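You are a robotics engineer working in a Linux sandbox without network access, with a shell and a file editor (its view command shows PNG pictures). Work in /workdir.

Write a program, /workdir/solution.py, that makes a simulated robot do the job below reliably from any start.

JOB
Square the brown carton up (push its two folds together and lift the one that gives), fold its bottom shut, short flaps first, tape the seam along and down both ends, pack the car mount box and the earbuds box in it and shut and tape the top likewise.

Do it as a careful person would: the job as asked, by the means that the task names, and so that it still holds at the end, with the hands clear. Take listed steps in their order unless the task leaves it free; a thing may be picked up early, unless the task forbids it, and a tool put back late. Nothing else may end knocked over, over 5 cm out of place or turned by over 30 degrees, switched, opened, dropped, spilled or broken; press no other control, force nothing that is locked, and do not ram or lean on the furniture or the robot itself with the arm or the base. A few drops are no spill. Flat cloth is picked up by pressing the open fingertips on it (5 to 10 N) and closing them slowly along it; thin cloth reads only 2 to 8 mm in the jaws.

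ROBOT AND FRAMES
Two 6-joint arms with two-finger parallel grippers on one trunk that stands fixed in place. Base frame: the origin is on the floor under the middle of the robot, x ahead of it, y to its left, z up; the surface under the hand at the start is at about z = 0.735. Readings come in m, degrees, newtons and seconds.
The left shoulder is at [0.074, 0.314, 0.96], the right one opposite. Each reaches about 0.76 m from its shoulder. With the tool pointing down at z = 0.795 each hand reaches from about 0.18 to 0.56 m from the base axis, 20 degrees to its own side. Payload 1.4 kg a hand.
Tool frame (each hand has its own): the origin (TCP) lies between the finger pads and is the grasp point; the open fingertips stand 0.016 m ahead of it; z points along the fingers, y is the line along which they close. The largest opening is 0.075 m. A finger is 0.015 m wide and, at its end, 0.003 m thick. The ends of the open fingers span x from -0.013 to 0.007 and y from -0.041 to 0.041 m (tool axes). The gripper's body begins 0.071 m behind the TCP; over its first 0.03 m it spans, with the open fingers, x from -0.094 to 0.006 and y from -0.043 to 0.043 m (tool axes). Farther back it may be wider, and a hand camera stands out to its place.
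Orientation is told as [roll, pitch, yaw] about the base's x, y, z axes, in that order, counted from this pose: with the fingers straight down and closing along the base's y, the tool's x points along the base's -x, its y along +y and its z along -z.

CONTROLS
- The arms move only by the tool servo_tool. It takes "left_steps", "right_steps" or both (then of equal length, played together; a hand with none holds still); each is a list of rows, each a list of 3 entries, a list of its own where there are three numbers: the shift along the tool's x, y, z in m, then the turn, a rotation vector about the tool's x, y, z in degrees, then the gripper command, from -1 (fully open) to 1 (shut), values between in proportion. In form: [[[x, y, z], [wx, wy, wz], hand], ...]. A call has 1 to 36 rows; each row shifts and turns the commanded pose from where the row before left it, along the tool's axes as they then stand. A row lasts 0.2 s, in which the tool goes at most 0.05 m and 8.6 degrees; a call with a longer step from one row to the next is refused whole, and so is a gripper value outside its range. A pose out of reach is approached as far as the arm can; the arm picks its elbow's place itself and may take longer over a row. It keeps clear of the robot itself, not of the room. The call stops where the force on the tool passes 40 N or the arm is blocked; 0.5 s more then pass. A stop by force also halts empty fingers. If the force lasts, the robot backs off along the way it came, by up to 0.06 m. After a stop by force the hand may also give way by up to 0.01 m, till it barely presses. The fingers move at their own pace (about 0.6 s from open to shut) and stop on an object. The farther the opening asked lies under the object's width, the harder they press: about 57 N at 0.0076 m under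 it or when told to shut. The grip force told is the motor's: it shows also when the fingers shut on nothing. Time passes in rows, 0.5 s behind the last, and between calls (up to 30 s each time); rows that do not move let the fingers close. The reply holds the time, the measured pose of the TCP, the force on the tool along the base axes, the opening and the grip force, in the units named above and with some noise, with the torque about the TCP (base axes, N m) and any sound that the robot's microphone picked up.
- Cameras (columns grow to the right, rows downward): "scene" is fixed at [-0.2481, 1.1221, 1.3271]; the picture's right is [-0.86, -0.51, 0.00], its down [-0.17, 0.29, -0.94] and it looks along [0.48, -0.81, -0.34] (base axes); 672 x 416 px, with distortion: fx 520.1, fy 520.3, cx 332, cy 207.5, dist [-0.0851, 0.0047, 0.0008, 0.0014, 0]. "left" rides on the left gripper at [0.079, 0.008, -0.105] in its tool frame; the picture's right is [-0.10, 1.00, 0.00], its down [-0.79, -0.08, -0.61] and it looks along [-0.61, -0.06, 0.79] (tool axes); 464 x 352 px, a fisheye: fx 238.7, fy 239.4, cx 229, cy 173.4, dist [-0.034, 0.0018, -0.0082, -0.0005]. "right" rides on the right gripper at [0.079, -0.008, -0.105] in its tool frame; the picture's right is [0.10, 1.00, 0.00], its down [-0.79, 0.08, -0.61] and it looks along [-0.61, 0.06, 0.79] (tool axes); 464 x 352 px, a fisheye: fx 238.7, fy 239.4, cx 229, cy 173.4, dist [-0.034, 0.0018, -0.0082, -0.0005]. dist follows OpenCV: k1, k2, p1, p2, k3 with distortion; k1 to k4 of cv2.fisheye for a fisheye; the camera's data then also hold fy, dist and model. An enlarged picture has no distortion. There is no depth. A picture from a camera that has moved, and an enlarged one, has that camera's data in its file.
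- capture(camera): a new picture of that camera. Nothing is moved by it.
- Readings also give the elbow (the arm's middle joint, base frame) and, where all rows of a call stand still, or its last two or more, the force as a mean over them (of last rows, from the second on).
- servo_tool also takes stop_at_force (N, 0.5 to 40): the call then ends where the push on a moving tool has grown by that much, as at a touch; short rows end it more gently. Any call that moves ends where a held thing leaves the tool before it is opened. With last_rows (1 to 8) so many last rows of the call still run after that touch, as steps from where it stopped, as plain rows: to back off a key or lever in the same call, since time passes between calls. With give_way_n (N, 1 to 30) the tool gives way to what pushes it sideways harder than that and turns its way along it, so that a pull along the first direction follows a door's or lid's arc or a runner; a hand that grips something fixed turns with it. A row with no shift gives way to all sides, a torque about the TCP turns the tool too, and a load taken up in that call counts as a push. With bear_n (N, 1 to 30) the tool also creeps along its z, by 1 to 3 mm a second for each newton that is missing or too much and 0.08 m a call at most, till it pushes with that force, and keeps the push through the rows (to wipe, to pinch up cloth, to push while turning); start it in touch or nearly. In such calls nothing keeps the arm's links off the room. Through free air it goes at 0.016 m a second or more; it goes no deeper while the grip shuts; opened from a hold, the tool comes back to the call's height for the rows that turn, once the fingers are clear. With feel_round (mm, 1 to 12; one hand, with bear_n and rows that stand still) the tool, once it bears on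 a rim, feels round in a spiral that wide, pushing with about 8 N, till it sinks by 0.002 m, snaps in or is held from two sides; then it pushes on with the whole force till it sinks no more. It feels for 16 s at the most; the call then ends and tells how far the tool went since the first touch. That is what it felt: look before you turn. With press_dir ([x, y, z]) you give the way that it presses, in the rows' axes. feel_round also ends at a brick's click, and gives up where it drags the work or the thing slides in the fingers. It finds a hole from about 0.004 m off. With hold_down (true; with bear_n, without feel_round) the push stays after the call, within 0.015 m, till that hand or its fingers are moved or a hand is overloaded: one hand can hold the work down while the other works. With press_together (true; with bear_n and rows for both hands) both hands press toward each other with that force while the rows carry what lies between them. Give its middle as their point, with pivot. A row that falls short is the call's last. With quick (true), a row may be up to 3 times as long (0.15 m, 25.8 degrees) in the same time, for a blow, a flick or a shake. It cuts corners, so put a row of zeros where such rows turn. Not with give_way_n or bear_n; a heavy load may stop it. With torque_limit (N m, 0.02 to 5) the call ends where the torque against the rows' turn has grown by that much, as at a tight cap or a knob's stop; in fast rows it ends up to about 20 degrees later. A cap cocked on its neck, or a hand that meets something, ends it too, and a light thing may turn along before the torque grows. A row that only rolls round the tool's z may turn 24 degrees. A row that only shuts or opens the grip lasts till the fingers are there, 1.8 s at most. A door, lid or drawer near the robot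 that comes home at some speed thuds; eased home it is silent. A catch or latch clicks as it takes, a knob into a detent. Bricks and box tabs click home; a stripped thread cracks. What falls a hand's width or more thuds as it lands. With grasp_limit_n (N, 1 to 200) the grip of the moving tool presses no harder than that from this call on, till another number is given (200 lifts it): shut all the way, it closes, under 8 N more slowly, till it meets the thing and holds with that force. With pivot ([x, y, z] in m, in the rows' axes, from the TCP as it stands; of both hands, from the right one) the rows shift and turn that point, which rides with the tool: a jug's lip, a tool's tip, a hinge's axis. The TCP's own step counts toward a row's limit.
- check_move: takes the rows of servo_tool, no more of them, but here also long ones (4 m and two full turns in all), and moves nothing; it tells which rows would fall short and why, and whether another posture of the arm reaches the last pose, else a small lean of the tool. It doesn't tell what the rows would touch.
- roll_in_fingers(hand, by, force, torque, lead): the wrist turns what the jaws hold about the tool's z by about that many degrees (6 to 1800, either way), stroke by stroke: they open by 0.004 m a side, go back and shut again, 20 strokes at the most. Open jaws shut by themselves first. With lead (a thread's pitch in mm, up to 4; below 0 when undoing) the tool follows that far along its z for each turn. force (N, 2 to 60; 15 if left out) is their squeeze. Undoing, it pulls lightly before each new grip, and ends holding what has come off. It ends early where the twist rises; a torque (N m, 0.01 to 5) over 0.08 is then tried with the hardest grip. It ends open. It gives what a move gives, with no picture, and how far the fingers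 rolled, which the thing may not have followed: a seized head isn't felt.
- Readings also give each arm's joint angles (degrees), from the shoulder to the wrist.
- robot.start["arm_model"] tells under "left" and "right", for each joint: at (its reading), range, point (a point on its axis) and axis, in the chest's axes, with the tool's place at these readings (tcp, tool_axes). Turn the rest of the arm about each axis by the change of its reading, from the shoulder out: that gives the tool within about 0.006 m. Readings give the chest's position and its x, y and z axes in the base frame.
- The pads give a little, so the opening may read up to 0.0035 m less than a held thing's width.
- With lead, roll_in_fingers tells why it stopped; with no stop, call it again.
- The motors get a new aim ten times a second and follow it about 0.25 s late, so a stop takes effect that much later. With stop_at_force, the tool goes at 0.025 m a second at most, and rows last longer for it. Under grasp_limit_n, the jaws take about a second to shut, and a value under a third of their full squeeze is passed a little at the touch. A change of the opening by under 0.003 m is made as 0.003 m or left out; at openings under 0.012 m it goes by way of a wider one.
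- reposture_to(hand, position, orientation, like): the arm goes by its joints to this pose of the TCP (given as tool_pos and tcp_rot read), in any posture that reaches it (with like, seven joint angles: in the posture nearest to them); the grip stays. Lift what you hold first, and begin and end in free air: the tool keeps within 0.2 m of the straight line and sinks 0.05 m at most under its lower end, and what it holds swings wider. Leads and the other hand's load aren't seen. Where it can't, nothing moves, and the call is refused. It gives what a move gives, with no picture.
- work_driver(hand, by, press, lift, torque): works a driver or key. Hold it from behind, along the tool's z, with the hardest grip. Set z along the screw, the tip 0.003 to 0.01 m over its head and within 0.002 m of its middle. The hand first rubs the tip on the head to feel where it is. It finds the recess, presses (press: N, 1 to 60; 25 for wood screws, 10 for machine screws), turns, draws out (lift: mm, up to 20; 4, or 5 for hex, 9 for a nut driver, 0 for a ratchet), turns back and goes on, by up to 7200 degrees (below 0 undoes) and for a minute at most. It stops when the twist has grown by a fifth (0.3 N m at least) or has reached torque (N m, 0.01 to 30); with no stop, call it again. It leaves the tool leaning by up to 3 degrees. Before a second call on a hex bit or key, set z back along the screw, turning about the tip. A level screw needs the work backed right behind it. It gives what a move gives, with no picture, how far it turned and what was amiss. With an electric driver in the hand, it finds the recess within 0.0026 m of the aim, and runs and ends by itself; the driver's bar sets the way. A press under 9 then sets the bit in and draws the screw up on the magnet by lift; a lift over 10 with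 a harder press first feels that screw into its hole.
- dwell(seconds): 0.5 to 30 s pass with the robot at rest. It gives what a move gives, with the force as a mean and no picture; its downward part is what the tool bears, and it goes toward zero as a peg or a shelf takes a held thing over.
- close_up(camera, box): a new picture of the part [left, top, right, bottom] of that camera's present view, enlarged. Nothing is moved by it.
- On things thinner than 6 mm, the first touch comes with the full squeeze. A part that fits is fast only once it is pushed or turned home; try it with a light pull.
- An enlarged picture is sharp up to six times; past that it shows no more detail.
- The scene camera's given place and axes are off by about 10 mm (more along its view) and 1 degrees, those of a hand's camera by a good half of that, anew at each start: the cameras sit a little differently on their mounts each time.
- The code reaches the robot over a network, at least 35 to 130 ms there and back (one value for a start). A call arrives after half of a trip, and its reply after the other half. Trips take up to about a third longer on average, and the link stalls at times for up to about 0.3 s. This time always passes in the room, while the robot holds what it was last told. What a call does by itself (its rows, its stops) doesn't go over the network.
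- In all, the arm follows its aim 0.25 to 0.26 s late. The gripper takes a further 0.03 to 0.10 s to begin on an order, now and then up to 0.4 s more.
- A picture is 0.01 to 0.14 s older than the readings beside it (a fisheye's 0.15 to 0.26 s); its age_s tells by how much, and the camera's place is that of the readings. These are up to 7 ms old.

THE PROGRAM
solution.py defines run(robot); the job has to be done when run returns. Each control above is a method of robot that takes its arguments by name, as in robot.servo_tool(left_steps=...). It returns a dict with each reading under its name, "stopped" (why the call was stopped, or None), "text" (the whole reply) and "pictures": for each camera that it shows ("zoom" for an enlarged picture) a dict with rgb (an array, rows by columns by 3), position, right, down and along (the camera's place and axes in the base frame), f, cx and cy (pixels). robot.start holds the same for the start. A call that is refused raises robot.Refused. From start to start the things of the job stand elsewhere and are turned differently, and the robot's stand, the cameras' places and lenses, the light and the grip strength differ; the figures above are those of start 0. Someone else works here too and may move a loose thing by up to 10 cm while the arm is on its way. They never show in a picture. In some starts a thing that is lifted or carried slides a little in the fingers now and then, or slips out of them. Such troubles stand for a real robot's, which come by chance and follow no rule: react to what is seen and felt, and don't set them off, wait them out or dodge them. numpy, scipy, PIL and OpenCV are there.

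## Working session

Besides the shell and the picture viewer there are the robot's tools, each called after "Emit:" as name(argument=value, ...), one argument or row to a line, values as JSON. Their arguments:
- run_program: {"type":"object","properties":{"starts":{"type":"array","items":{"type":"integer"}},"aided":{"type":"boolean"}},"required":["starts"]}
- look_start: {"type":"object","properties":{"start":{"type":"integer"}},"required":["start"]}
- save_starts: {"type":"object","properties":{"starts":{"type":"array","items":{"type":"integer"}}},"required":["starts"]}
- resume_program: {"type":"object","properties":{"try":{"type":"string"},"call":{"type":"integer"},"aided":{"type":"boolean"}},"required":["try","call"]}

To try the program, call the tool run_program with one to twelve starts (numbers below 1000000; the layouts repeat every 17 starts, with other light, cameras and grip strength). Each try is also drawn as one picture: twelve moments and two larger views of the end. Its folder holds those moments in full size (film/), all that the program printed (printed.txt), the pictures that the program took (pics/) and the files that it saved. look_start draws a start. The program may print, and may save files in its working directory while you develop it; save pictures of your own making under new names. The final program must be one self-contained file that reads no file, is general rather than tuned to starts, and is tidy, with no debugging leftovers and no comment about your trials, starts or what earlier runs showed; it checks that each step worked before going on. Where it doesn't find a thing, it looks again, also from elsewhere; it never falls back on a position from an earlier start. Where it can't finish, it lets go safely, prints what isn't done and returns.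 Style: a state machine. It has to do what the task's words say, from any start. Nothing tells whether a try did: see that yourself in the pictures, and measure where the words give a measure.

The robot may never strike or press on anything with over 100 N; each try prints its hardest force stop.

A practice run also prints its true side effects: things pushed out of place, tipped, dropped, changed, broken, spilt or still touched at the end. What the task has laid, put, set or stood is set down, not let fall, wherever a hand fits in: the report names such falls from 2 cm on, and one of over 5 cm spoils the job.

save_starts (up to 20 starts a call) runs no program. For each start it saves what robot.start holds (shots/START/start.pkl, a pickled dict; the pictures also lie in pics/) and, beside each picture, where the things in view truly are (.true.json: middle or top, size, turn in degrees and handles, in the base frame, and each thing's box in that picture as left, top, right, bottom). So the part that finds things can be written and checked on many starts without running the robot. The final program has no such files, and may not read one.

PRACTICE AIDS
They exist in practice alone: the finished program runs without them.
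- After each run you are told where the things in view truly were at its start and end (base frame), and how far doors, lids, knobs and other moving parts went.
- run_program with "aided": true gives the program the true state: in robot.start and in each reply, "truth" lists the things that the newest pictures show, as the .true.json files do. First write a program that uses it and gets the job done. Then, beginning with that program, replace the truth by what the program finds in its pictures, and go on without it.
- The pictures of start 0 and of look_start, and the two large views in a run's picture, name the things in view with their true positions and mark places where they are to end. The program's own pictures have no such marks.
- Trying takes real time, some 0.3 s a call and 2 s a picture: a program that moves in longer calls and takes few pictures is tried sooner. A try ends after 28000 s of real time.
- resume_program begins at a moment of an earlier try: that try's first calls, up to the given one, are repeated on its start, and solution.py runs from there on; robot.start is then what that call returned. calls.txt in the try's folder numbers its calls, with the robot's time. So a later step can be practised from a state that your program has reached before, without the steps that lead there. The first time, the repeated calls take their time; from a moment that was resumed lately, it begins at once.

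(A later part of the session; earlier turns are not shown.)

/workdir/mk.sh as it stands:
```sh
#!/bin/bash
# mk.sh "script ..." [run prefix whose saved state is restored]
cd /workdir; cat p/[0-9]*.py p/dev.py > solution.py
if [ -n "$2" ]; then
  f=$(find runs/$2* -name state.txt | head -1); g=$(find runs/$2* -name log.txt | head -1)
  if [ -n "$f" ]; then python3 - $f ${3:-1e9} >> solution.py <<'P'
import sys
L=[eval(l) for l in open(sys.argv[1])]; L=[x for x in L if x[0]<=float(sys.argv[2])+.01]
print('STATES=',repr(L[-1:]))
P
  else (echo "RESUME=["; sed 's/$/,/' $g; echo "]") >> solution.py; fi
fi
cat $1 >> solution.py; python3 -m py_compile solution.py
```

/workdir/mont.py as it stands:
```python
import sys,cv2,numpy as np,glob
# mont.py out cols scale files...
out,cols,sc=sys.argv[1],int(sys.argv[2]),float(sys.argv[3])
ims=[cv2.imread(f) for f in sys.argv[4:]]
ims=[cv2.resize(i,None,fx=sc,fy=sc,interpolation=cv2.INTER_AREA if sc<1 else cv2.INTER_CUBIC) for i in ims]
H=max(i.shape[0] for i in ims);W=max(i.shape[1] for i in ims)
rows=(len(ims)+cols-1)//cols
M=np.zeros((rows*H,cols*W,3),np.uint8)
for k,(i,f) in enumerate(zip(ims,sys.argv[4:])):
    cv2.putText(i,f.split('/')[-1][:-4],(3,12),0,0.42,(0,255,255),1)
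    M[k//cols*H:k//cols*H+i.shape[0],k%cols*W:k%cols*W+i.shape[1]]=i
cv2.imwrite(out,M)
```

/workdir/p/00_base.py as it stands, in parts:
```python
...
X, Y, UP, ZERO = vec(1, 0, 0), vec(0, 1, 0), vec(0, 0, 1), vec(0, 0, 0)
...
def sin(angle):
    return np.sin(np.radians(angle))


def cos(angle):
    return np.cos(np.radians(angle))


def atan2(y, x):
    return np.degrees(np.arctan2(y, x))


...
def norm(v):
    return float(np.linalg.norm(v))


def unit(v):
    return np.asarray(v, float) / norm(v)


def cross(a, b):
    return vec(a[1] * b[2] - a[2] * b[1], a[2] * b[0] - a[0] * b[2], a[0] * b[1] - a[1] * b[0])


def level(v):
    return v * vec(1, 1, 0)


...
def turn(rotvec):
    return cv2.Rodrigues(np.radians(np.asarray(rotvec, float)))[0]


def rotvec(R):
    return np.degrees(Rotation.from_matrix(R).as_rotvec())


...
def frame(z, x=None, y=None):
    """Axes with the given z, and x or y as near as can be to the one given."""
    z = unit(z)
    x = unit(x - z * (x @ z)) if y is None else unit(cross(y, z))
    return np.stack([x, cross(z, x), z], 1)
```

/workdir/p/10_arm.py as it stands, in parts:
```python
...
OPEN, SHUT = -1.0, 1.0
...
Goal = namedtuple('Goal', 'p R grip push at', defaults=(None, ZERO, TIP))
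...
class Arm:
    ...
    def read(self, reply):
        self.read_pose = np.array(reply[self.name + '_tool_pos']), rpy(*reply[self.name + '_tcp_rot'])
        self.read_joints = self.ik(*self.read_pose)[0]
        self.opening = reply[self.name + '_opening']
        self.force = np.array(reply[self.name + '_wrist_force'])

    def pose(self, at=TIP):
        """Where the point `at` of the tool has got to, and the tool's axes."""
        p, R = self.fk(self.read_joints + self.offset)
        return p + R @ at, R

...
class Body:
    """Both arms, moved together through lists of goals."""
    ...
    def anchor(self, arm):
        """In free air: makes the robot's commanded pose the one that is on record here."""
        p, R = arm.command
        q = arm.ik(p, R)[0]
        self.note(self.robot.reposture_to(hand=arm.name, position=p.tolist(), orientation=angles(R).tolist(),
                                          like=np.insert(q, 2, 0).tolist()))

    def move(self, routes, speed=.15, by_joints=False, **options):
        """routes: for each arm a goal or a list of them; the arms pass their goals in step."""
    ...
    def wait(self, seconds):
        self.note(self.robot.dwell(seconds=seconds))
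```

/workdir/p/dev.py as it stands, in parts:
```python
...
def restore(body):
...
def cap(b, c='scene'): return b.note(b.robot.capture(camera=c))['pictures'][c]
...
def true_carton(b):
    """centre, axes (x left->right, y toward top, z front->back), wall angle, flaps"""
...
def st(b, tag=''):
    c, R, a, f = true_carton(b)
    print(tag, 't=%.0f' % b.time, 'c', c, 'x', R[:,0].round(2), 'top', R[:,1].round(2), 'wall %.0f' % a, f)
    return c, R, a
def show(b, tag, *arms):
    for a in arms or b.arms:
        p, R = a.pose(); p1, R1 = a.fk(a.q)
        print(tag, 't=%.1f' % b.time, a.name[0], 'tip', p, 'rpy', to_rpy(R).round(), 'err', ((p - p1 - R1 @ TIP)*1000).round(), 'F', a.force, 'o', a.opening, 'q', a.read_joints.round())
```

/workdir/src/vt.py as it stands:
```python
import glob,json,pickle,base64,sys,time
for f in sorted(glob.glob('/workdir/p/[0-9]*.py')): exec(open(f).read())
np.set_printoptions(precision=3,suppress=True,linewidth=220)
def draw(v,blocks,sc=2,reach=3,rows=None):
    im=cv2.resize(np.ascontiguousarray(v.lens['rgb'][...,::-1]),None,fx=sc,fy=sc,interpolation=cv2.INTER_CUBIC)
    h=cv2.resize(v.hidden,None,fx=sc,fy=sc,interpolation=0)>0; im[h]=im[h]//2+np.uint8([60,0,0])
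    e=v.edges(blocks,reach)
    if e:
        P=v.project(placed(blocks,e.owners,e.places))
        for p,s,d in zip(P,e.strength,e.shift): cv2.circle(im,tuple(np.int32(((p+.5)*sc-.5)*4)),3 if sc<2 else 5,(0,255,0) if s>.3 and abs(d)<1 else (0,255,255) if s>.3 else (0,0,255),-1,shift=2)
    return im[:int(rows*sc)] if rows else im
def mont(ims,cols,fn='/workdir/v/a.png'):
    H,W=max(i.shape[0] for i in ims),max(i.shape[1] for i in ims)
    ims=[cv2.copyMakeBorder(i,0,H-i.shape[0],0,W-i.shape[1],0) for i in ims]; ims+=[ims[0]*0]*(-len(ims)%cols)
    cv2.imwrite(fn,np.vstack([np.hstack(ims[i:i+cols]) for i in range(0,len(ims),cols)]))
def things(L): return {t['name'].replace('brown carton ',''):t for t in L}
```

View /workdir/runs/002_start13/pics/001_zoom.png

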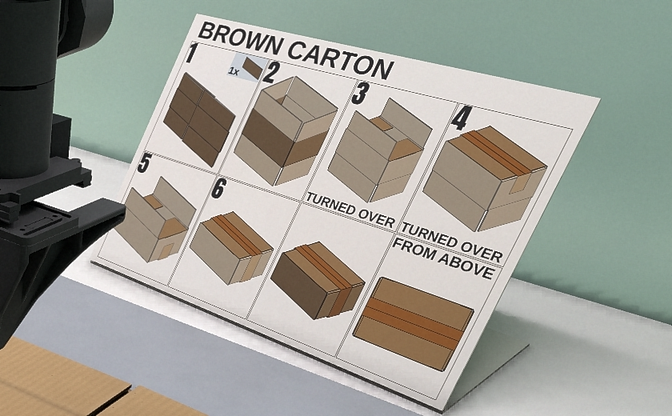

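```bash
cd /workdir; cat src/e28.py; ls runs/045_start3/pics/*.png | wc -l; python3 mont.py v/a.png 4 0.8 $(ls runs/045_start3/pics/*_left.png runs/045_start3/pics/*_right.png | awk 'NR%2==0' | head -16); cat src/c3.py
```

```text
QS={'left': [[0.0, 5.0, 100.0, 70.0, 90.0, 0.0], [33.0, -20.0, 141.0, 24.0, 56.0, -33.0], [2.0, 18.0, 93.0, 53.0, 44.0, -29.0], [14.0, 39.0, 50.0, 71.0, 45.0, 58.0], [2.0, -13.0, 132.0, 45.0, 65.0, 12.0], [6.0, 15.0, 73.0, 82.0, 38.0, -14.0], [35.0, -12.0, 123.0, 43.0, 61.0, -47.0], [24.0, -2.0, 122.0, 23.0, 82.0, -8.0], [18.0, 3.0, 119.0, 30.0, 52.0, 33.0], [-15.0, -5.0, 141.0, 24.0, 53.0, -23.0], [16.0, -12.0, 127.0, 17.0, 68.0, -64.0], [17.0, -2.0, 117.0, 35.0, 53.0, 79.0], [-2.0, -6.0, 130.0, 35.0, 42.0, 68.0], [-11.0, 12.0, 108.0, 69.0, 54.0, 40.0], [8.0, -1.0, 98.0, 63.0, 59.0, 29.0], [26.0, -5.0, 131.0, 22.0, 74.0, 22.0]], 'right': [[0.0, 5.0, 100.0, 70.0, 90.0, 0.0], [-10.0, 35.0, 89.0, 69.0, 49.0, 17.0], [7.0, -12.0, 139.0, 16.0, 63.0, 12.0], [14.0, 13.0, 104.0, 52.0, 49.0, -9.0], [50.0, -24.0, 121.0, 55.0, 126.0, -15.0], [37.0, -1.0, 106.0, 53.0, 109.0, 30.0], [-1.0, 6.0, 120.0, 43.0, 52.0, 76.0], [-13.0, 18.0, 80.0, 75.0, 70.0, -24.0], [-3.0, -7.0, 127.0, 62.0, 55.0, -91.0], [7.0, 4.0, 127.0, 9.0, 51.0, 56.0], [1.0, 3.0, 126.0, 48.0, 62.0, 53.0], [7.0, -7.0, 141.0, 15.0, 52.0, -26.0], [6.0, 15.0, 86.0, 73.0, 70.0, 63.0], [4.0, 0.0, 128.0, 39.0, 52.0, -61.0], [12.0, 15.0, 95.0, 39.0, 66.0, -70.0], [17.0, -10.0, 114.0, 63.0, 82.0, 83.0]]}
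def run(robot):
    b=Body(robot); D=[robot.start]
    for k in range(16):
        b.move({a:Goal(*a.fk(np.array(QS[a.name][k])),at=ZERO) for a in b.arms},.25,by_joints=True)
        for a in b.arms: cap(b,a.name); D.append(b.last)
        if k%5==0: cap(b); D.append(b.last)
    pickle.dump(D,open('calib.pkl','wb'))
39
exec(open('/workdir/src/c2.py').read().split('for s in (0,1')[0])
def fkg(a,q,d):
    links = ((-a.side * UP, 0, vec(.02, 0, 0)), (Y, 0, vec(0, 0, .264)),(Y, -90, vec(.245, 0, .06)), (Y, -90, vec(0, 0, -.074)),(a.side * X, -90, ZERO), (a.side * UP, 0, vec(-.044, 0, -.1663)))
    p,R=a.shoulder,np.eye(3)
    for angle,(axis,zero,link),e in zip(q,links,d):
        p=p+R@e[:3]; R=R@turn(e[3:])@turn(axis*(angle+zero)); p=p+R@link
    return p,R@TOOL_DOWN
for s,n in ((0,'right'),(1,'left'),(5,'right'),(7,'right'),(0,'left'),(7,'left')):
        D,_=pickle.load(open(f'/tmp/c1_{s}.pkl','rb'))
        a=Arm(n,st0); V=[d for d in D if d[0]==n and d[4]>.7]
        M=[(sd['read_pose'][1].T@(p0[0]-sd['read_pose'][0]),sd['read_pose'][1].T@p0[1]) for _,sd,p0,*_ in V]
        m=np.median([x[0] for x in M],0),M[0][1]
        Q=[a.ik(p0[0]-p0[1]@m[1].T@m[0],p0[1]@m[1].T)[0] for _,sd,p0,*_ in V]
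        def res(z,mode):
            r=[];w=z[12:]
            for (_,sd,p0,x,*_),q in zip(V,Q):
                d=np.zeros((6,6))
                if mode=='base': d[0]=w*[.003,.003,.003,1,1,1]
                if mode=='len': d[:,:3]=w.reshape(6,3)*.003
                if mode=='tilt': d[:,3:]=w.reshape(6,3)
                if mode=='all': d=w.reshape(6,6)*[.003,.003,.003,1,1,1]
                p,R=fkg(a,q+z[:6],d)
                if mode=='world': R=turn(w[3:])@R; p=p+w[:3]*.003
                if mode=='tool': p=p+R@w[:3]*.003; R=R@turn(w[3:])
                if mode=='azim': A=turn(-UP*a.side*q[0]); R=turn(A@w[3:])@R; p=p+A@w[:3]*.003
                if mode=='shrink': p0_,_=a.fk(q); p=p0_+(p-p0_)*(1+w[0])+w[1:4]*.003
                c=nudged((p+R@m[0],R@m[1]),z[6:12]); t=nudged(p0,x)
                r+=[*(R.T@(c[0]-t[0])*1000),*(rotvec(c[1].T@t[1])*5)]
            return np.r_[r,z[:6]/3,z[6:9]/.005,z[9:12]/.6,z[12:]/2]
        for mode,k in dict(none=0,base=6,world=6,azim=6,shrink=4,len=18,tilt=18).items():
            o=optimize.least_squares(res,np.zeros(12+k),args=(mode,),x_scale=np.r_[np.ones(6),[.001]*3,np.ones(3+k)]); r=o.fun[:-12-k].reshape(-1,6)
            print(s,n[0],mode,'rms %.1f %.2f'%(r[:,:3].std(),r[:,3:].std()/5),'off',o.x[:6].round(1),'mount',(o.x[6:9]*1000).round(),o.x[9:12].round(1),'k',o.x[12:].round(1))
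```

View /workdir/v/a.png

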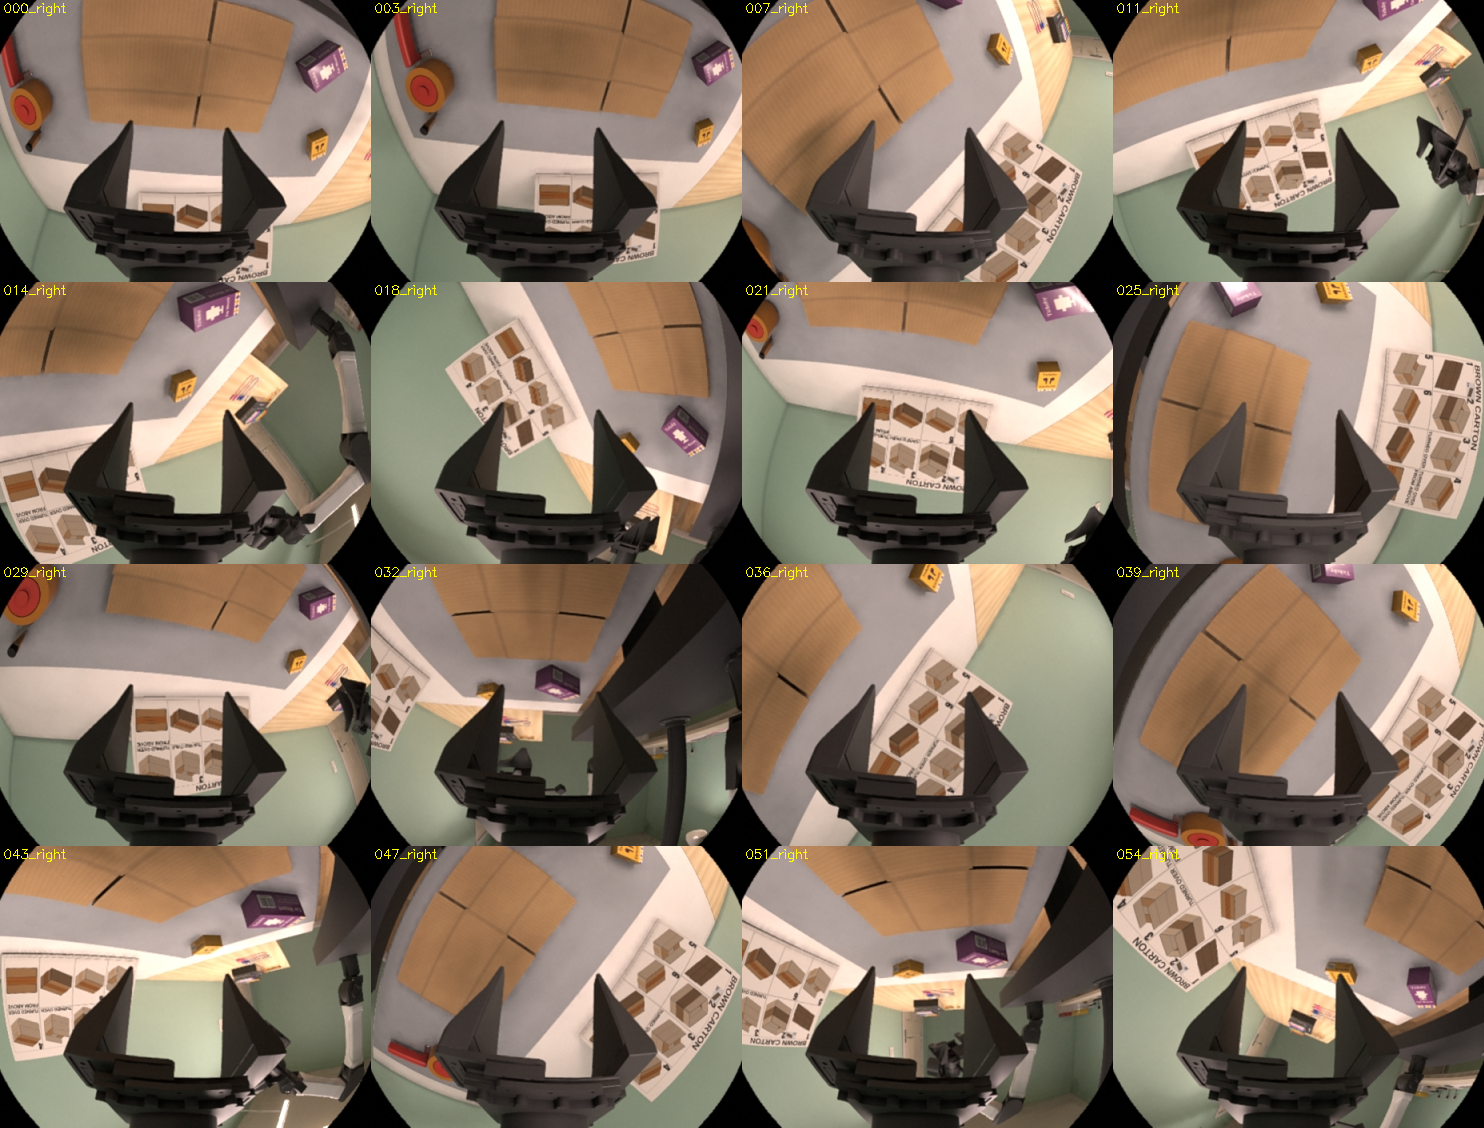

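```bash
cd /workdir; cat > src/e30.py <<'E'
def lean(u,sg,be,pit=0):
    return turn(u*-pit)@frame(-sg*u*sin(be)-UP*cos(be),x=sg*u)
def run(robot):
    b=Body(robot); restore(b); L,Rt=b.arms
    for a in b.arms: b.anchor(a)
    c,R,_=st(b,'s0'); u=unit(level(-R[:,0]))
    def P(a,ang,r=.055,d=.005,be=25,M=0):
        n=u*a.side; m=n*cos(ang)+UP*sin(ang)
        return Goal(c+n*.112+UP*.047+r*(-n*sin(ang)+UP*cos(ang))+d*m,lean(u,a.side,be,10),SHUT,-m*M/r)
    b.move({a:P(a,40,d=.04,be=35) for a in b.arms},by_joints=True)
    want={L:124,Rt:118}; aim={L:108,Rt:112}
    for hold in (10,10,30,60):
        b.move({a:[P(a,x,be=be,M=.15) for x,be in ((60,30),(85,25),(aim[a],20))] for a in b.arms},.06)
        for k in range(3):
            f=true_carton(b)[3]; err={a:want[a]-f.get(a.name[0]+'b',want[a]) for a in b.arms}
            if max(err.values())<3: break
            for a in b.arms: aim[a]+=max(0,err[a])*.9
            b.move({a:P(a,aim[a],be=20,M=.15) for a in b.arms},.06)
        st(b,'pushed'); print(aim[L],aim[Rt])
        for k in range(0,hold,30): b.wait(min(hold,30))
        st(b,'held %d'%hold)
        b.move({a:[P(a,x,be=be,d=d) for x,be,d in ((100,20,.01),(80,25,.02),(55,30,.03))] for a in b.arms},.1); c,R,_=st(b,'rel'); u=unit(level(-R[:,0]))
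        for a in b.arms: aim[a]-=4
    b.wait(20); cap(b); st(b,'later')
E
./mk.sh src/e30.py 023_start0; grep -n "^7[3-6]" runs/023_start0/calls.txt | cut -c1-100; tail -2 runs/023_start0/calls.txt | cut -c1-100
```

```text
73:73 125.5 s capture
74:74 130.2 s dwell
75:75 130.3 s capture
74 130.2 s dwell
75 130.3 s capture
```

Emit:
resume_program(
  try="023_start0",
  call=75,
  aided=true,
)

```text
start 0: the program ran to its end; ended at 291 s after 23 calls; force stops 0; side effects: none; picture: runs/047_start0/film.png
truly, at the start (base frame, m): brown carton middle [0.435, -0.01, 0.743], turned -90.0 degrees; car mount box middle [0.335, 0.272, 0.765], turned -138.0 degrees; brown carton inside top [0.39, -0.01, 0.819], turned -90.0 degrees; earbuds box middle [0.555, 0.281, 0.757], turned 176.0 degrees; red tape gun middle [0.479, -0.436, 0.77], turned 10.0 degrees; brown carton right bottom flap middle [0.35, -0.196, 0.745], turned to -0.0 degrees (shut 90.0, open 0.0); brown carton back bottom flap middle [0.346, -0.16, 0.752], turned to 0.0 degrees (shut 90.0, open 0.0); short pink lead middle [0.519, 0.688, 0.737]; brown carton back wall middle [0.435, -0.16, 0.752], turned to 178.0 degrees (shut 90.0, open 0.0); short blue lead middle [0.519, 0.773, 0.737]; narrow pink plug middle [0.602, 0.669, 0.739], turned -90.0 degrees; brown carton back top flap middle [0.524, -0.16, 0.752], turned to 0.0 degrees (shut 90.0, open 0.0); wide pink plug middle [0.601, 0.709, 0.739], turned -90.0 degrees; short white lead middle [0.519, 0.858, 0.737]; narrow blue plug middle [0.602, 0.754, 0.739], turned -90.0 degrees; wide blue plug middle [0.601, 0.794, 0.739], turned -90.0 degrees
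truly, at the end (base frame, m): brown carton middle [0.354, 0.032, 0.867], turned -91.0 degrees; car mount box middle [0.335, 0.273, 0.765], turned -138.0 degrees; brown carton inside top [0.431, 0.031, 0.912], turned -91.0 degrees; earbuds box middle [0.555, 0.281, 0.757], turned 176.0 degrees; brown carton left bottom flap middle [0.431, 0.102, 0.923], turned to 76.9 degrees (shut 90.0, open 0.0); brown carton right bottom flap middle [0.431, -0.048, 0.925], turned to 73.7 degrees (shut 90.0, open 0.0); brown carton front bottom flap middle [0.353, 0.032, 0.956], turned to -1.3 degrees (shut 90.0, open 0.0); brown carton left wall middle [0.433, 0.139, 0.867], turned to 87.4 degrees (shut 90.0, open 0.0); brown carton back bottom flap middle [0.509, 0.023, 0.956], turned to -1.3 degrees (shut 90.0, open 0.0); brown carton right wall middle [0.429, -0.084, 0.867], turned to 87.4 degrees (shut 90.0, open 0.0); brown carton back wall middle [0.508, 0.023, 0.867], turned to 92.6 degrees (shut 90.0, open 0.0); brown carton left top flap middle [0.433, 0.139, 0.783], turned to -0.0 degrees (shut 90.0, open 0.0); brown carton right top flap middle [0.429, -0.084, 0.783], turned to 0.0 degrees (shut 90.0, open 0.0); brown carton front top flap middle [0.354, 0.032, 0.779], turned to -0.1 degrees (shut 90.0, open 0.0); packing board middle [0.485, -0.085, 0.738], turned -90.0 degrees; red tape gun middle [0.479, -0.436, 0.77], turned 10.0 degrees
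truly, parts that move: brown carton right bottom flap turns from 90 (shut) to 0 (open) degrees: -0 at the start, -0 to 122.6 on the way, 73.7 at the end; brown carton back bottom flap turns from 90 (shut) to 0 (open) degrees: 0 at the start, -1.5 to 0 on the way, -1.3 at the end; brown carton back wall turns from 90 (shut) to 0 (open) degrees: 178 at the start, 92.5 to 178 on the way, 92.6 at the end; brown carton back top flap turns from 90 (shut) to 0 (open) degrees: 0 at the start, 0 to 0 on the way, 0 at the end; brown carton left bottom flap turns from 90 (shut) to 0 (open) degrees: 42.1 at the start, 42.1 to 127.6 on the way, 76.9 at the end; brown carton right wall turns from 90 (shut) to 0 (open) degrees: 87.2 at the start, 87.2 to 87.5 on the way, 87.4 at the end; brown carton left wall turns from 90 (shut) to 0 (open) degrees: 87.2 at the start, 87.2 to 87.5 on the way, 87.4 at the end; brown carton front bottom flap turns from 90 (shut) to 0 (open) degrees: -1.5 at the start, -1.5 to -1.3 on the way, -1.3 at the end
s0 t=132 c [0.429 0.026 0.867] x [-0.01 -1.   -0.  ] top [-0.  0. -1.] wall 87 {'kb': -2, 'fb': -2, 'ft': 2, 'lb': 42, 'rb': 42}
pushed t=139 c [0.431 0.025 0.867] x [-0.01 -1.    0.  ] top [-0. -0. -1.] wall 88 {'kb': -2, 'fb': -2, 'lb': 123, 'rb': 116}
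119.7 124.6
held 10 t=150 c [0.43  0.026 0.867] x [-0.01 -1.    0.  ] top [-0. -0. -1.] wall 88 {'kb': -2, 'fb': -2, 'lb': 125, 'rb': 118}
rel t=152 c [0.43  0.026 0.867] x [-0.01 -1.    0.  ] top [-0. -0. -1.] wall 87 {'kb': -2, 'fb': -2, 'lb': 75, 'rb': 70}
pushed t=154 c [0.431 0.026 0.867] x [-0.01 -1.    0.  ] top [-0. -0. -1.] wall 87 {'kb': -2, 'fb': -2, 'lb': 127, 'rb': 117}
115.7 120.6
held 10 t=164 c [0.431 0.026 0.867] x [-0.01 -1.    0.  ] top [-0. -0. -1.] wall 87 {'kb': -2, 'fb': -2, 'lb': 128, 'rb': 118}
rel t=166 c [0.431 0.027 0.867] x [-0.01 -1.    0.  ] top [-0.  0. -1.] wall 87 {'kb': -1, 'fb': -1, 'lb': 77, 'rb': 70}
pushed t=169 c [0.431 0.027 0.867] x [-0.01 -1.    0.  ] top [-0.  0. -1.] wall 87 {'kb': -1, 'fb': -1, 'lb': 124, 'rb': 116}
111.7 122.0
held 30 t=200 c [0.43  0.027 0.867] x [-0.01 -1.    0.  ] top [-0. -0. -1.] wall 87 {'kb': -1, 'fb': -1, 'lb': 124, 'rb': 118}
rel t=202 c [0.431 0.027 0.867] x [-0.01 -1.    0.  ] top [-0. -0. -1.] wall 87 {'kb': -1, 'fb': -1, 'lb': 77, 'rb': 71}
pushed t=207 c [0.431 0.027 0.867] x [-0.01 -1.    0.  ] top [-0. -0. -1.] wall 87 {'kb': -1, 'fb': -1, 'lb': 122, 'rb': 119}
119.4 121.6
held 60 t=268 c [0.431 0.027 0.867] x [-0.02 -1.    0.  ] top [-0. -0. -1.] wall 87 {'kb': -1, 'fb': -1, 'lb': 127, 'rb': 123}
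rel t=270 c [0.431 0.027 0.867] x [-0.02 -1.    0.  ] top [-0. -0. -1.] wall 87 {'kb': -1, 'fb': -1, 'lb': 77, 'rb': 74}
later t=291 c [0.431 0.027 0.867] x [-0.02 -1.    0.  ] top [-0. -0. -1.] wall 87 {'kb': -1, 'fb': -1, 'lb': 77, 'rb': 74}
```

```bash
cd /workdir; cat > src/e31.py <<'E'
def lean(u,sg,be,pit=0):
    return turn(u*-pit)@frame(-sg*u*sin(be)-UP*cos(be),x=sg*u)
def run(robot):
    b=Body(robot); restore(b); L,Rt=b.arms
    c,R,_=st(b,'s0'); u=unit(level(-R[:,0])); w=cross(u,UP)
    def P(a,ang,y=0,r=.06,d=.005,M=0,dz=0):
        n=w*-a.side; m=n*cos(ang)+UP*sin(ang)
        return Goal(c+n*.0765+UP*(.051+dz)+u*a.side*y+r*(-n*sin(ang)+UP*cos(ang))+d*m,lean(u,a.side,45,max(5,20-ang*.2) if a.side<0 else 0),SHUT,-m*M/r)
    def ang(a):
        d=a.pose()[0]-c-UP*.051; return atan2(.0765-d@w*-a.side,d[2])+4
    b.move({a:[P(a,0,.16,d=-.05,dz=.02),P(a,0,.16,d=.04),P(a,0,.01,d=.03)] for a in b.arms}); show(b,'beside')
    for M in (.2,.3,.4,.5,.6,.7,.8,.9,1.0,1.1,1.2,1.3):
        x={a:min(90,max(5,ang(a)+10)) for a in b.arms}
        b.move({a:P(a,x[a],.045*max(0,x[a]-30)/60,M=M) for a in b.arms},.06); st(b,'M %.1f aim %d %d'%(M,x[L],x[Rt]))
        f=true_carton(b)[3]
        if min(f.get('fb',0),f.get('kb',0))>80: break
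    show(b,'end')
E
./mk.sh src/e31.py 047_start0; tail -1 runs/047_start0/calls.txt | cut -c1-100
```

```text
98 290.8 s capture
```

Emit:
resume_program(
  try="047_start0",
  call=98,
  aided=true,
)

```text
start 0: the program ran to its end; ended at 310 s after 13 calls; force stops 0; side effects: carton back is still touched; carton back bottom is still touched; carton right bottom is still touched; carton front bottom is still touched; picture: runs/048_start0/film.png
truly, at the start (base frame, m): brown carton middle [0.435, -0.01, 0.743], turned -90.0 degrees; car mount box middle [0.335, 0.272, 0.765], turned -138.0 degrees; brown carton inside top [0.39, -0.01, 0.819], turned -90.0 degrees; earbuds box middle [0.555, 0.281, 0.757], turned 176.0 degrees; red tape gun middle [0.479, -0.436, 0.77], turned 10.0 degrees; brown carton right bottom flap middle [0.35, -0.196, 0.745], turned to -0.0 degrees (shut 90.0, open 0.0); brown carton back bottom flap middle [0.346, -0.16, 0.752], turned to 0.0 degrees (shut 90.0, open 0.0); short pink lead middle [0.519, 0.688, 0.737]; brown carton back wall middle [0.435, -0.16, 0.752], turned to 178.0 degrees (shut 90.0, open 0.0); short blue lead middle [0.519, 0.773, 0.737]; narrow pink plug middle [0.602, 0.669, 0.739], turned -90.0 degrees; brown carton back top flap middle [0.524, -0.16, 0.752], turned to 0.0 degrees (shut 90.0, open 0.0); wide pink plug middle [0.601, 0.709, 0.739], turned -90.0 degrees; short white lead middle [0.519, 0.858, 0.737]; narrow blue plug middle [0.602, 0.754, 0.739], turned -90.0 degrees; wide blue plug middle [0.601, 0.794, 0.739], turned -90.0 degrees
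truly, at the end (base frame, m): brown carton middle [0.364, -0.015, 0.876], turned -133.0 degrees; car mount box middle [0.335, 0.273, 0.765], turned -138.0 degrees; brown carton inside top [0.417, -0.07, 0.921], turned -133.0 degrees; earbuds box middle [0.555, 0.281, 0.757], turned 176.0 degrees; brown carton right bottom flap middle [0.363, -0.13, 0.897], turned to 120.4 degrees (shut 90.0, open 0.0); brown carton right wall middle [0.341, -0.151, 0.866], turned to 87.0 degrees (shut 90.0, open 0.0); brown carton front top flap middle [0.369, -0.008, 0.788], turned to -1.9 degrees (shut 90.0, open 0.0); brown carton front bottom flap middle [0.355, -0.017, 0.965], turned to -7.4 degrees (shut 90.0, open 0.0); brown carton back wall middle [0.471, -0.125, 0.876], turned to 93.0 degrees (shut 90.0, open 0.0); brown carton right top flap middle [0.346, -0.146, 0.782], turned to 0.0 degrees (shut 90.0, open 0.0); brown carton left bottom flap middle [0.464, -0.018, 0.939], turned to 76.1 degrees (shut 90.0, open 0.0); brown carton back top flap middle [0.473, -0.117, 0.788], turned to 6.2 degrees (shut 90.0, open 0.0); brown carton left wall middle [0.494, 0.011, 0.886], turned to 87.0 degrees (shut 90.0, open 0.0); brown carton back bottom flap middle [0.465, -0.131, 0.965], turned to -0.4 degrees (shut 90.0, open 0.0); brown carton left top flap middle [0.499, 0.017, 0.802], turned to -0.0 degrees (shut 90.0, open 0.0); packing board middle [0.485, -0.085, 0.738], turned -90.0 degrees
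truly, parts that move: brown carton right bottom flap turns from 90 (shut) to 0 (open) degrees: -0 at the start, -0 to 122.6 on the way, 120.4 at the end; brown carton back bottom flap turns from 90 (shut) to 0 (open) degrees: 0 at the start, -1.5 to 11.2 on the way, -0.4 at the end; brown carton back wall turns from 90 (shut) to 0 (open) degrees: 178 at the start, 89.8 to 178 on the way, 93 at the end; brown carton back top flap turns from 90 (shut) to 0 (open) degrees: 0 at the start, 0 to 6.2 on the way, 6.2 at the end; brown carton left bottom flap turns from 90 (shut) to 0 (open) degrees: 42.1 at the start, 42.1 to 127.6 on the way, 76.1 at the end; brown carton right wall turns from 90 (shut) to 0 (open) degrees: 87.2 at the start, 87 to 90.2 on the way, 87 at the end; brown carton left wall turns from 90 (shut) to 0 (open) degrees: 87.2 at the start, 87 to 90.2 on the way, 87 at the end; brown carton front bottom flap turns from 90 (shut) to 0 (open) degrees: -1.5 at the start, -7.4 to 10 on the way, -7.4 at the end
, 'rb': 74}
beside t=294.0 l tip [0.322 0.038 0.981] rpy [ -0. -45. -91.] err [-3. -1.  2.] F [-0.9  1.1  0.4] o 0.0 q [ 32.   1. 107.  45.  53. -50.]
beside t=294.0 r tip [0.534 0.014 0.977] rpy [-27. -42. 108.] err [-3. -2. -2.] F [-2.9 -1.6 -0.4] o 0.0 q [ 27.  35.  66.  39.  59. -59.]
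M 0.2 aim 5 5 t=295 c [0.429 0.028 0.869] x [-0.05 -1.   -0.  ] top [ 0.02 -0.   -1.  ] wall 90 {'kb': 11, 'fb': 9, 'ft': 2, 'lb': 77, 'rb': 74}
M 0.3 aim 22 19 t=296 c [0.429 0.027 0.869] x [-0.06 -1.    0.  ] top [ 0.03 -0.   -1.  ] wall 90 {'kb': 11, 'fb': 9, 'ft': 2, 'lb': 77, 'rb': 74}
M 0.4 aim 22 22 t=297 c [0.429 0.027 0.869] x [-0.07 -1.    0.  ] top [ 0.02 -0.   -1.  ] wall 90 {'kb': 11, 'fb': 9, 'ft': 2, 'lb': 77, 'rb': 74}
M 0.5 aim 24 23 t=298 c [0.426 0.025 0.867] x [-0.1 -1.   0. ] top [-0. -0. -1.] wall 90 {'kb': 11, 'fb': 10, 'ft': 4, 'lb': 77, 'rb': 74}
M 0.6 aim 25 26 t=299 c [0.426 0.026 0.867] x [-0.1 -1.  -0. ] top [-0.  0. -1.] wall 90 {'kb': 11, 'fb': 10, 'ft': 4, 'lb': 77, 'rb': 74}
M 0.7 aim 25 27 t=300 c [0.426 0.026 0.867] x [-0.1 -1.  -0. ] top [-0.  0. -1.] wall 90 {'kb': 11, 'fb': 10, 'ft': 4, 'lb': 77, 'rb': 74}
STOPPED 301.2 stopped in row 1 (right hand): the arm was blocked (hand on something outside); the commanded pose is now the measured one
M 0.8 aim 26 27 t=301 c [0.428 0.025 0.867] x [-0.1  -0.99 -0.  ] top [-0.  0. -1.] wall 90 {'ft': 2, 'lb': 77, 'rb': 74}
STOPPED 303.4 stopped in row 5 (right hand): the arm was blocked (hand on something outside); the commanded pose is now the measured one
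M 0.9 aim 11 8 t=303 c [0.429 0.025 0.867] x [-0.11 -0.99  0.  ] top [-0. -0. -1.] wall 90 {'fb': 1, 'ft': 2, 'lb': 77, 'rb': 74}
M 1.0 aim 14 10 t=305 c [0.455 0.026 0.878] x [-0.15 -0.99 -0.  ] top [-0.17  0.03 -0.99] wall 89 {'fb': 2, 'lb': 76, 'rb': 73}
M 1.1 aim 58 81 t=307 c [ 0.424 -0.061  0.869] x [-0.7  -0.71 -0.02] top [ 0.01  0.01 -1.  ] wall 88 {'fb': -6, 'lb': 76, 'rb': 113}
M 1.2 aim 90 90 t=309 c [ 0.422 -0.067  0.873] x [-0.69 -0.72 -0.05] top [ 0.04  0.04 -1.  ] wall 87 {'fb': -7, 'ft': -2, 'lb': 76, 'rb': 117}
M 1.3 aim 90 90 t=310 c [ 0.417 -0.07   0.876] x [-0.68 -0.73 -0.09] top [ 0.06  0.06 -1.  ] wall 87 {'fb': -7, 'ft': -2, 'lb': 76, 'rb': 120}
end t=309.7 l tip [0.396 0.129 0.849] rpy [ -9. -27. -83.] err [-19.  56. -74.] F [-0.1  0.1  1.2] o 0.0 q [ 19.  27.  98.  51.  62. -65.]
end t=309.7 r tip [ 0.372 -0.069  0.851] rpy [ 14. -28.  80.] err [-75. -52. -72.] F [ 4.7  4.7 13.3] o 0.0 q [ 27.  28.  96.  49.  59. -54.]
```

```bash
cd /workdir; cat > /tmp/a.py <<'E'
exec(open('/workdir/src/vt.py').read())
import sys
for run in sys.argv[1:]:
  for l in open(f'runs/{run}/state.txt'):
    t,d=eval(l); o=''
    for n,x in d.items():
        s=pickle.loads(base64.b64decode(x)); o+=' %s lead %.0f mm %.0f deg dq %s F %.0f |'%(n[0],norm(s['command'][0]-s['read_pose'][0])*1000,norm(rotvec(s['command'][1].T@s['read_pose'][1])),(s['q']+s['lead']-s['read_joints']).round(),norm(s['force']))
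    print(t,o)
E
python3 /tmp/a.py 048_start0; grep -l blocked runs/*/printed.txt; grep -h blocked runs/*/printed.txt | cut -c1-150; head -40 runs/012_start0/printed.txt | cut -c1-220
```

```text
294.0  l lead 6 mm 1 deg dq [-0.  0.  0. -0. -0. -0.] F 1 | r lead 8 mm 1 deg dq [ 0.  1. -1. -0.  0.  0.] F 3 |
295.3  l lead 20 mm 5 deg dq [-0.  0. -0. -3.  1. -1.] F 4 | r lead 24 mm 4 deg dq [ 1.  0.  0.  2. -1.  1.] F 8 |
296.5  l lead 42 mm 9 deg dq [-1.  2. -0. -7.  3. -2.] F 10 | r lead 53 mm 11 deg dq [ 2.  1. -0.  7. -3.  2.] F 8 |
297.4  l lead 52 mm 11 deg dq [-1.  1.  0. -9.  4. -2.] F 12 | r lead 69 mm 15 deg dq [ 2.  1.  1. 10. -5.  3.] F 14 |
298.2  l lead 61 mm 13 deg dq [ -1.   2.   0. -10.   6.  -3.] F 16 | r lead 83 mm 19 deg dq [ 3.  1.  1. 10. -7.  3.] F 10 |
299.1  l lead 70 mm 16 deg dq [ -2.   2.   1. -12.   7.  -3.] F 18 | r lead 101 mm 23 deg dq [ 3.  1.  2. 13. -7.  4.] F 14 |
299.9  l lead 79 mm 17 deg dq [ -2.   2.   0. -13.   8.  -4.] F 17 | r lead 117 mm 27 deg dq [ 3.  2.  2. 15. -8.  4.] F 19 |
301.2  l lead 0 mm 0 deg dq [0. 0. 0. 0. 0. 0.] F 1 | r lead 0 mm 0 deg dq [0. 0. 0. 0. 0. 0.] F 4 |
303.4  l lead 0 mm 0 deg dq [0. 0. 0. 0. 0. 0.] F 2 | r lead 0 mm 0 deg dq [0. 0. 0. 0. 0. 0.] F 2 |
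305.2  l lead 82 mm 17 deg dq [ -3.  -0.  -2. -13.   5.   7.] F 20 | r lead 71 mm 13 deg dq [ 5.  1.  1.  7. -3. -5.] F 19 |
307.4  l lead 16 mm 3 deg dq [ 1. -1.  3. -1.  1.  3.] F 8 | r lead 27 mm 5 deg dq [ 0.  2. -1.  1.  3. -0.] F 8 |
308.9  l lead 34 mm 6 deg dq [ 1. -2.  3.  1. -1.  1.] F 1 | r lead 35 mm 4 deg dq [-1.  3. -0. -2.  3. -0.] F 14 |
309.7  l lead 35 mm 6 deg dq [ 1. -1.  3.  1. -3.  1.] F 1 | r lead 38 mm 6 deg dq [-1.  4. -1. -1.  3. -0.] F 15 |
runs/010_start0/printed.txt
runs/037_start0/printed.txt
runs/044_start0/printed.txt
runs/048_start0/printed.txt
STOPPED stopped in row 4 (right hand): the arm was blocked; the commanded pose is now the measured one
STOPPED 306.2 stopped in row 8 (left hand): the arm was blocked (hand on something outside); the commanded pose is now the measured one
TEXT 306.2 ['stops so far: 1', 'stopped in row 8 (left hand): the arm was blocked (hand on something outside); the commanded pose is now the measured 
STOPPED 401.1 stopped in row 11 (left hand): the arm was blocked (hand on something outside); the commanded pose is now the measured one
STOPPED 405.2 stopped in row 16 (right hand): the arm was blocked (hand on something outside); the commanded pose is now the measured one
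STOPPED 441.7 stopped in row 1 (right hand): the arm was blocked; the commanded pose is now the measured one
STOPPED 453.1 stopped in row 12 (left hand): the arm was blocked (hand on something outside); the commanded pose is now the measured one
STOPPED 301.2 stopped in row 1 (right hand): the arm was blocked (hand on something outside); the commanded pose is now the measured one
STOPPED 303.4 stopped in row 5 (right hand): the arm was blocked (hand on something outside); the commanded pose is now the measured one
s0 t=28 c [ 0.433 -0.001  0.82 ] x [ 0.   -1.   -0.01] top [1. 0. 0.] wall 87 
 t=31.7 l p=[0.4343, 0.1286, 0.748] r=[-62.8, 1.2, 0.8] F=[-3.3, 1.4, 2.8] o=0.0 d=[1.5 1.4 3.5] q=[3, 60, 0, 94, 19, 27, 9] 
 t=31.7 r p=[0.4209, -0.0278, 0.8507] r=[8.1, -3.4, 0.4] F=[-5.1, -7.8, 1.1] o=0.0 d=[-10.6 -27.9  11.8] q=[32, 46, 0, 69, 57, 85, 32] 
push t=32 c [0.423 0.065 0.808] x [-0.06 -1.   -0.06] top [ 1.   -0.06  0.  ] wall 135 
held t=32 c [0.423 0.065 0.808] x [-0.06 -1.   -0.06] top [ 1.   -0.06  0.  ] wall 135 
rel t=42 c [0.423 0.009 0.826] x [-0.03 -1.   -0.06] top [ 1.   -0.03  0.  ] wall 88 
later t=42 c [0.423 0.009 0.826] x [-0.03 -1.   -0.06] top [ 1.   -0.03  0.  ] wall 88 
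 t=47 c [0.42  0.01  0.819] x [-0.01 -1.    0.  ] top [ 1.   -0.01  0.  ] wall 84 
clamp t=53.4 l p=[0.4387, 0.1345, 0.8403] r=[-71.0, 17.7, 54.1] F=[1.6, 10.5, 5.3] o=0.0748 d=[28.4 25.4 15.1] q=[5, 42, 0, 147, -76, 55, 96] 
clamp t=53.4 r p=[0.4187, -0.1136, 0.8219] r=[63.8, 20.5, -56.3] F=[-1.9, -11.4, 2.8] o=0.0751 d=[  8.4 -24.1  -3.3] q=[10, 40, 0, 149, -70, 60, 97] 
clamp t=53 c [0.419 0.014 0.82 ] x [-0.07 -1.    0.  ] top [ 1.   -0.07 -0.  ] wall 91 
turned t=59 c [0.418 0.001 0.823] x [-0.07 -1.   -0.  ] top [ 0.99 -0.07 -0.08] wall 88 ft=5
set t=62 c [ 0.417 -0.013  0.821] x [-0.06 -1.   -0.  ] top [ 0.99 -0.06 -0.08] wall 76 ft=5 lt=-1
 t=70.3 l p=[0.4175, 0.0773, 0.9182] r=[-2.5, -52.9, -92.7] F=[-0.5, 1.6, -1.1] o=0.0 d=[-5.6  2.6 -2.2] q=[18, 24, 0, 97, 44, 39, -69] 
 t=70.3 r p=[0.4008, -0.1008, 0.9297] r=[1.7, -51.8, 85.7] F=[-2.1, -1.8, 0.0] o=0.0 d=[-11.    0.7   9.3] q=[16, 14, 0, 108, 36, 42, -61] 
push45 t=70 c [ 0.391 -0.009  0.814] x [-0.19 -0.98  0.  ] top [ 0.98 -0.19  0.  ] wall 67 ft=1 lt=-1
rel t=72 c [ 0.391 -0.009  0.814] x [-0.19 -0.98  0.  ] top [ 0.98 -0.19  0.  ] wall 67 ft=1 lt=-1
 t=74.5 l p=[0.4163, 0.0508, 0.8975] r=[0.1, -40.3, -94.8] F=[1.0, 0.7, 1.4] o=0.0 d=[-5.4 -2.3 12.2] q=[26, 27, 0, 94, 43, 53, -63] 
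 t=74.5 r p=[0.4053, -0.0799, 0.894] r=[0.1, -38.6, 86.9] F=[-3.2, -1.3, 0.5] o=0.0 d=[-7.9  0.   8.7] q=[24, 20, 0, 104, 36, 56, -57] 
push90 t=74 c [ 0.391 -0.013  0.812] x [-0.19 -0.98 -0.  ] top [ 0.98 -0.19 -0.  ] wall 64 ft=1 lt=-1
rel t=77 c [ 0.391 -0.013  0.812] x [-0.19 -0.98 -0.  ] top [ 0.98 -0.19 -0.  ] wall 64 ft=1 lt=-1
 t=79.6 l p=[0.4194, 0.0533, 0.8598] r=[0.4, -28.4, -95.2] F=[0.4, -1.0, -0.3] o=0.0 d=[-2.8 -7.2  9.1] q=[30, 32, 0, 91, 44, 64, -62] 
 t=79.6 r p=[0.4087, -0.0899, 0.8643] r=[-0.3, -25.9, 86.4] F=[-0.3, -1.9, 2.7] o=0.0 d=[-4.  -2.6 13.6] q=[27, 26, 0, 99, 40, 68, -56] 
push130 t=80 c [ 0.389 -0.021  0.797] x [-0.19 -0.98 -0.  ] top [ 0.98 -0.19  0.  ] wall 44 ft=1 lt=-1
rel t=82 c [ 0.391 -0.004  0.809] x [-0.19 -0.98 -0.  ] top [ 0.98 -0.19 -0.  ] wall 59 ft=1 lt=-1
later t=82 c [ 0.391 -0.004  0.809] x [-0.19 -0.98 -0.  ] top [ 0.98 -0.19 -0.  ] wall 59 ft=1 lt=-1
```

```bash
cd /workdir; cat > /tmp/a.py <<'E'
exec(open('/workdir/src/vt.py').read())
ims=[]
for n in range(17):
    S=pickle.load(open(f'shots/{n}/start.pkl','rb')); P=S['pictures']
    print(n,S['chest position'],[(c[0],P[c]['rgb'].shape[:2],round(P[c]['f']),P[c].get('model','')[:4]) for c in P],np.round(S['left_tool_pos'],2),np.round(S['right_tool_pos'],2))
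    if n in (0,4,5,8,10,13,14,16): ims.append(P['right']['rgb'][:280,:,::-1])
print(P['left'].keys(),P['left']['position'],P['left']['along'])
mont(ims,4)
E
python3 /tmp/a.py
```

```text
0 [-0.0001, -0.0002, 0.9601] [('s', (416, 672), 520, 'radi'), ('r', (352, 464), 239, 'fish'), ('l', (352, 464), 239, 'fish')] [0.28 0.57 0.96] [ 0.29 -0.42  0.95]
1 [0.0001, 0.0, 0.9601] [('s', (416, 672), 520, 'radi'), ('r', (352, 464), 239, 'fish'), ('l', (352, 464), 239, 'fish')] [0.26 0.47 1.02] [ 0.25 -0.1   1.02]
2 [-0.0, -0.0, 0.9601] [('s', (416, 672), 520, 'radi'), ('r', (352, 464), 239, 'fish'), ('l', (352, 464), 239, 'fish')] [0.37 0.28 0.95] [ 0.26 -0.07  0.98]
3 [0.0002, -0.0001, 0.9599] [('s', (416, 672), 520, 'radi'), ('r', (352, 464), 239, 'fish'), ('l', (352, 464), 239, 'fish')] [0.29 0.42 0.95] [ 0.32 -0.23  0.95]
4 [0.0002, 0.0001, 0.96] [('s', (416, 672), 520, 'radi'), ('r', (352, 464), 239, 'fish'), ('l', (352, 464), 239, 'fish')] [0.32 0.1  0.98] [ 0.31 -0.24  1.02]
5 [-0.0002, -0.0, 0.9601] [('s', (416, 672), 481, 'radi'), ('r', (352, 464), 239, 'fish'), ('l', (352, 464), 239, 'fish')] [0.29 0.41 0.95] [ 0.33 -0.29  0.99]
6 [0.0, 0.0, 0.96] [('s', (416, 672), 520, 'radi'), ('r', (352, 464), 239, 'fish'), ('l', (352, 464), 239, 'fish')] [0.35 0.19 0.96] [ 0.3  -0.14  1.02]
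7 [0.0, -0.0001, 0.96] [('s', (416, 672), 520, 'radi'), ('r', (352, 464), 239, 'fish'), ('l', (352, 464), 239, 'fish')] [0.24 0.49 0.99] [ 0.28 -0.43  0.98]
8 [0.0001, 0.0001, 0.9601] [('s', (416, 672), 520, 'radi'), ('r', (352, 464), 239, 'fish'), ('l', (352, 464), 239, 'fish')] [0.32 0.23 0.98] [ 0.28 -0.43  0.95]
9 [0.0, 0.0, 0.96] [('s', (416, 672), 520, 'radi'), ('r', (352, 464), 239, 'fish'), ('l', (352, 464), 239, 'fish')] [0.23 0.5  1.  ] [ 0.27 -0.04  0.96]
10 [0.0, 0.0, 0.9598] [('s', (416, 672), 441, 'radi'), ('r', (352, 464), 239, 'fish'), ('l', (352, 464), 239, 'fish')] [0.3  0.39 0.95] [ 0.31 -0.24  0.96]
11 [0.0002, 0.0001, 0.96] [('s', (416, 672), 424, 'radi'), ('r', (352, 464), 239, 'fish'), ('l', (352, 464), 239, 'fish')] [0.23 0.5  1.02] [ 0.33 -0.08  0.96]
12 [0.0, 0.0002, 0.9598] [('s', (416, 672), 520, 'radi'), ('r', (352, 464), 239, 'fish'), ('l', (352, 464), 239, 'fish')] [0.31 0.35 0.95] [ 0.27 -0.32  0.96]
13 [-0.0002, 0.0001, 0.9602] [('s', (416, 672), 496, 'radi'), ('r', (352, 464), 239, 'fish'), ('l', (352, 464), 239, 'fish')] [0.28 0.43 1.  ] [ 0.33 -0.22  0.96]
14 [0.0002, 0.0001, 0.9601] [('s', (416, 672), 452, 'radi'), ('r', (352, 464), 239, 'fish'), ('l', (352, 464), 239, 'fish')] [0.28 0.44 0.98] [ 0.3  -0.14  0.96]
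15 [-0.0001, -0.0001, 0.96] [('s', (416, 672), 405, 'radi'), ('r', (352, 464), 239, 'fish'), ('l', (352, 464), 239, 'fish')] [0.29 0.4  0.95] [ 0.35 -0.25  0.96]
16 [-0.0, 0.0, 0.9599] [('s', (416, 672), 520, 'radi'), ('r', (352, 464), 239, 'fish'), ('l', (352, 464), 239, 'fish')] [0.26 0.47 0.99] [ 0.27 -0.46  1.  ]
dict_keys(['position', 'right', 'down', 'along', 'f', 'cx', 'cy', 'fy', 'dist', 'model', 'age_s', 'rgb']) [0.179 0.477 1.094] [ 0.608 -0.048 -0.792]
```

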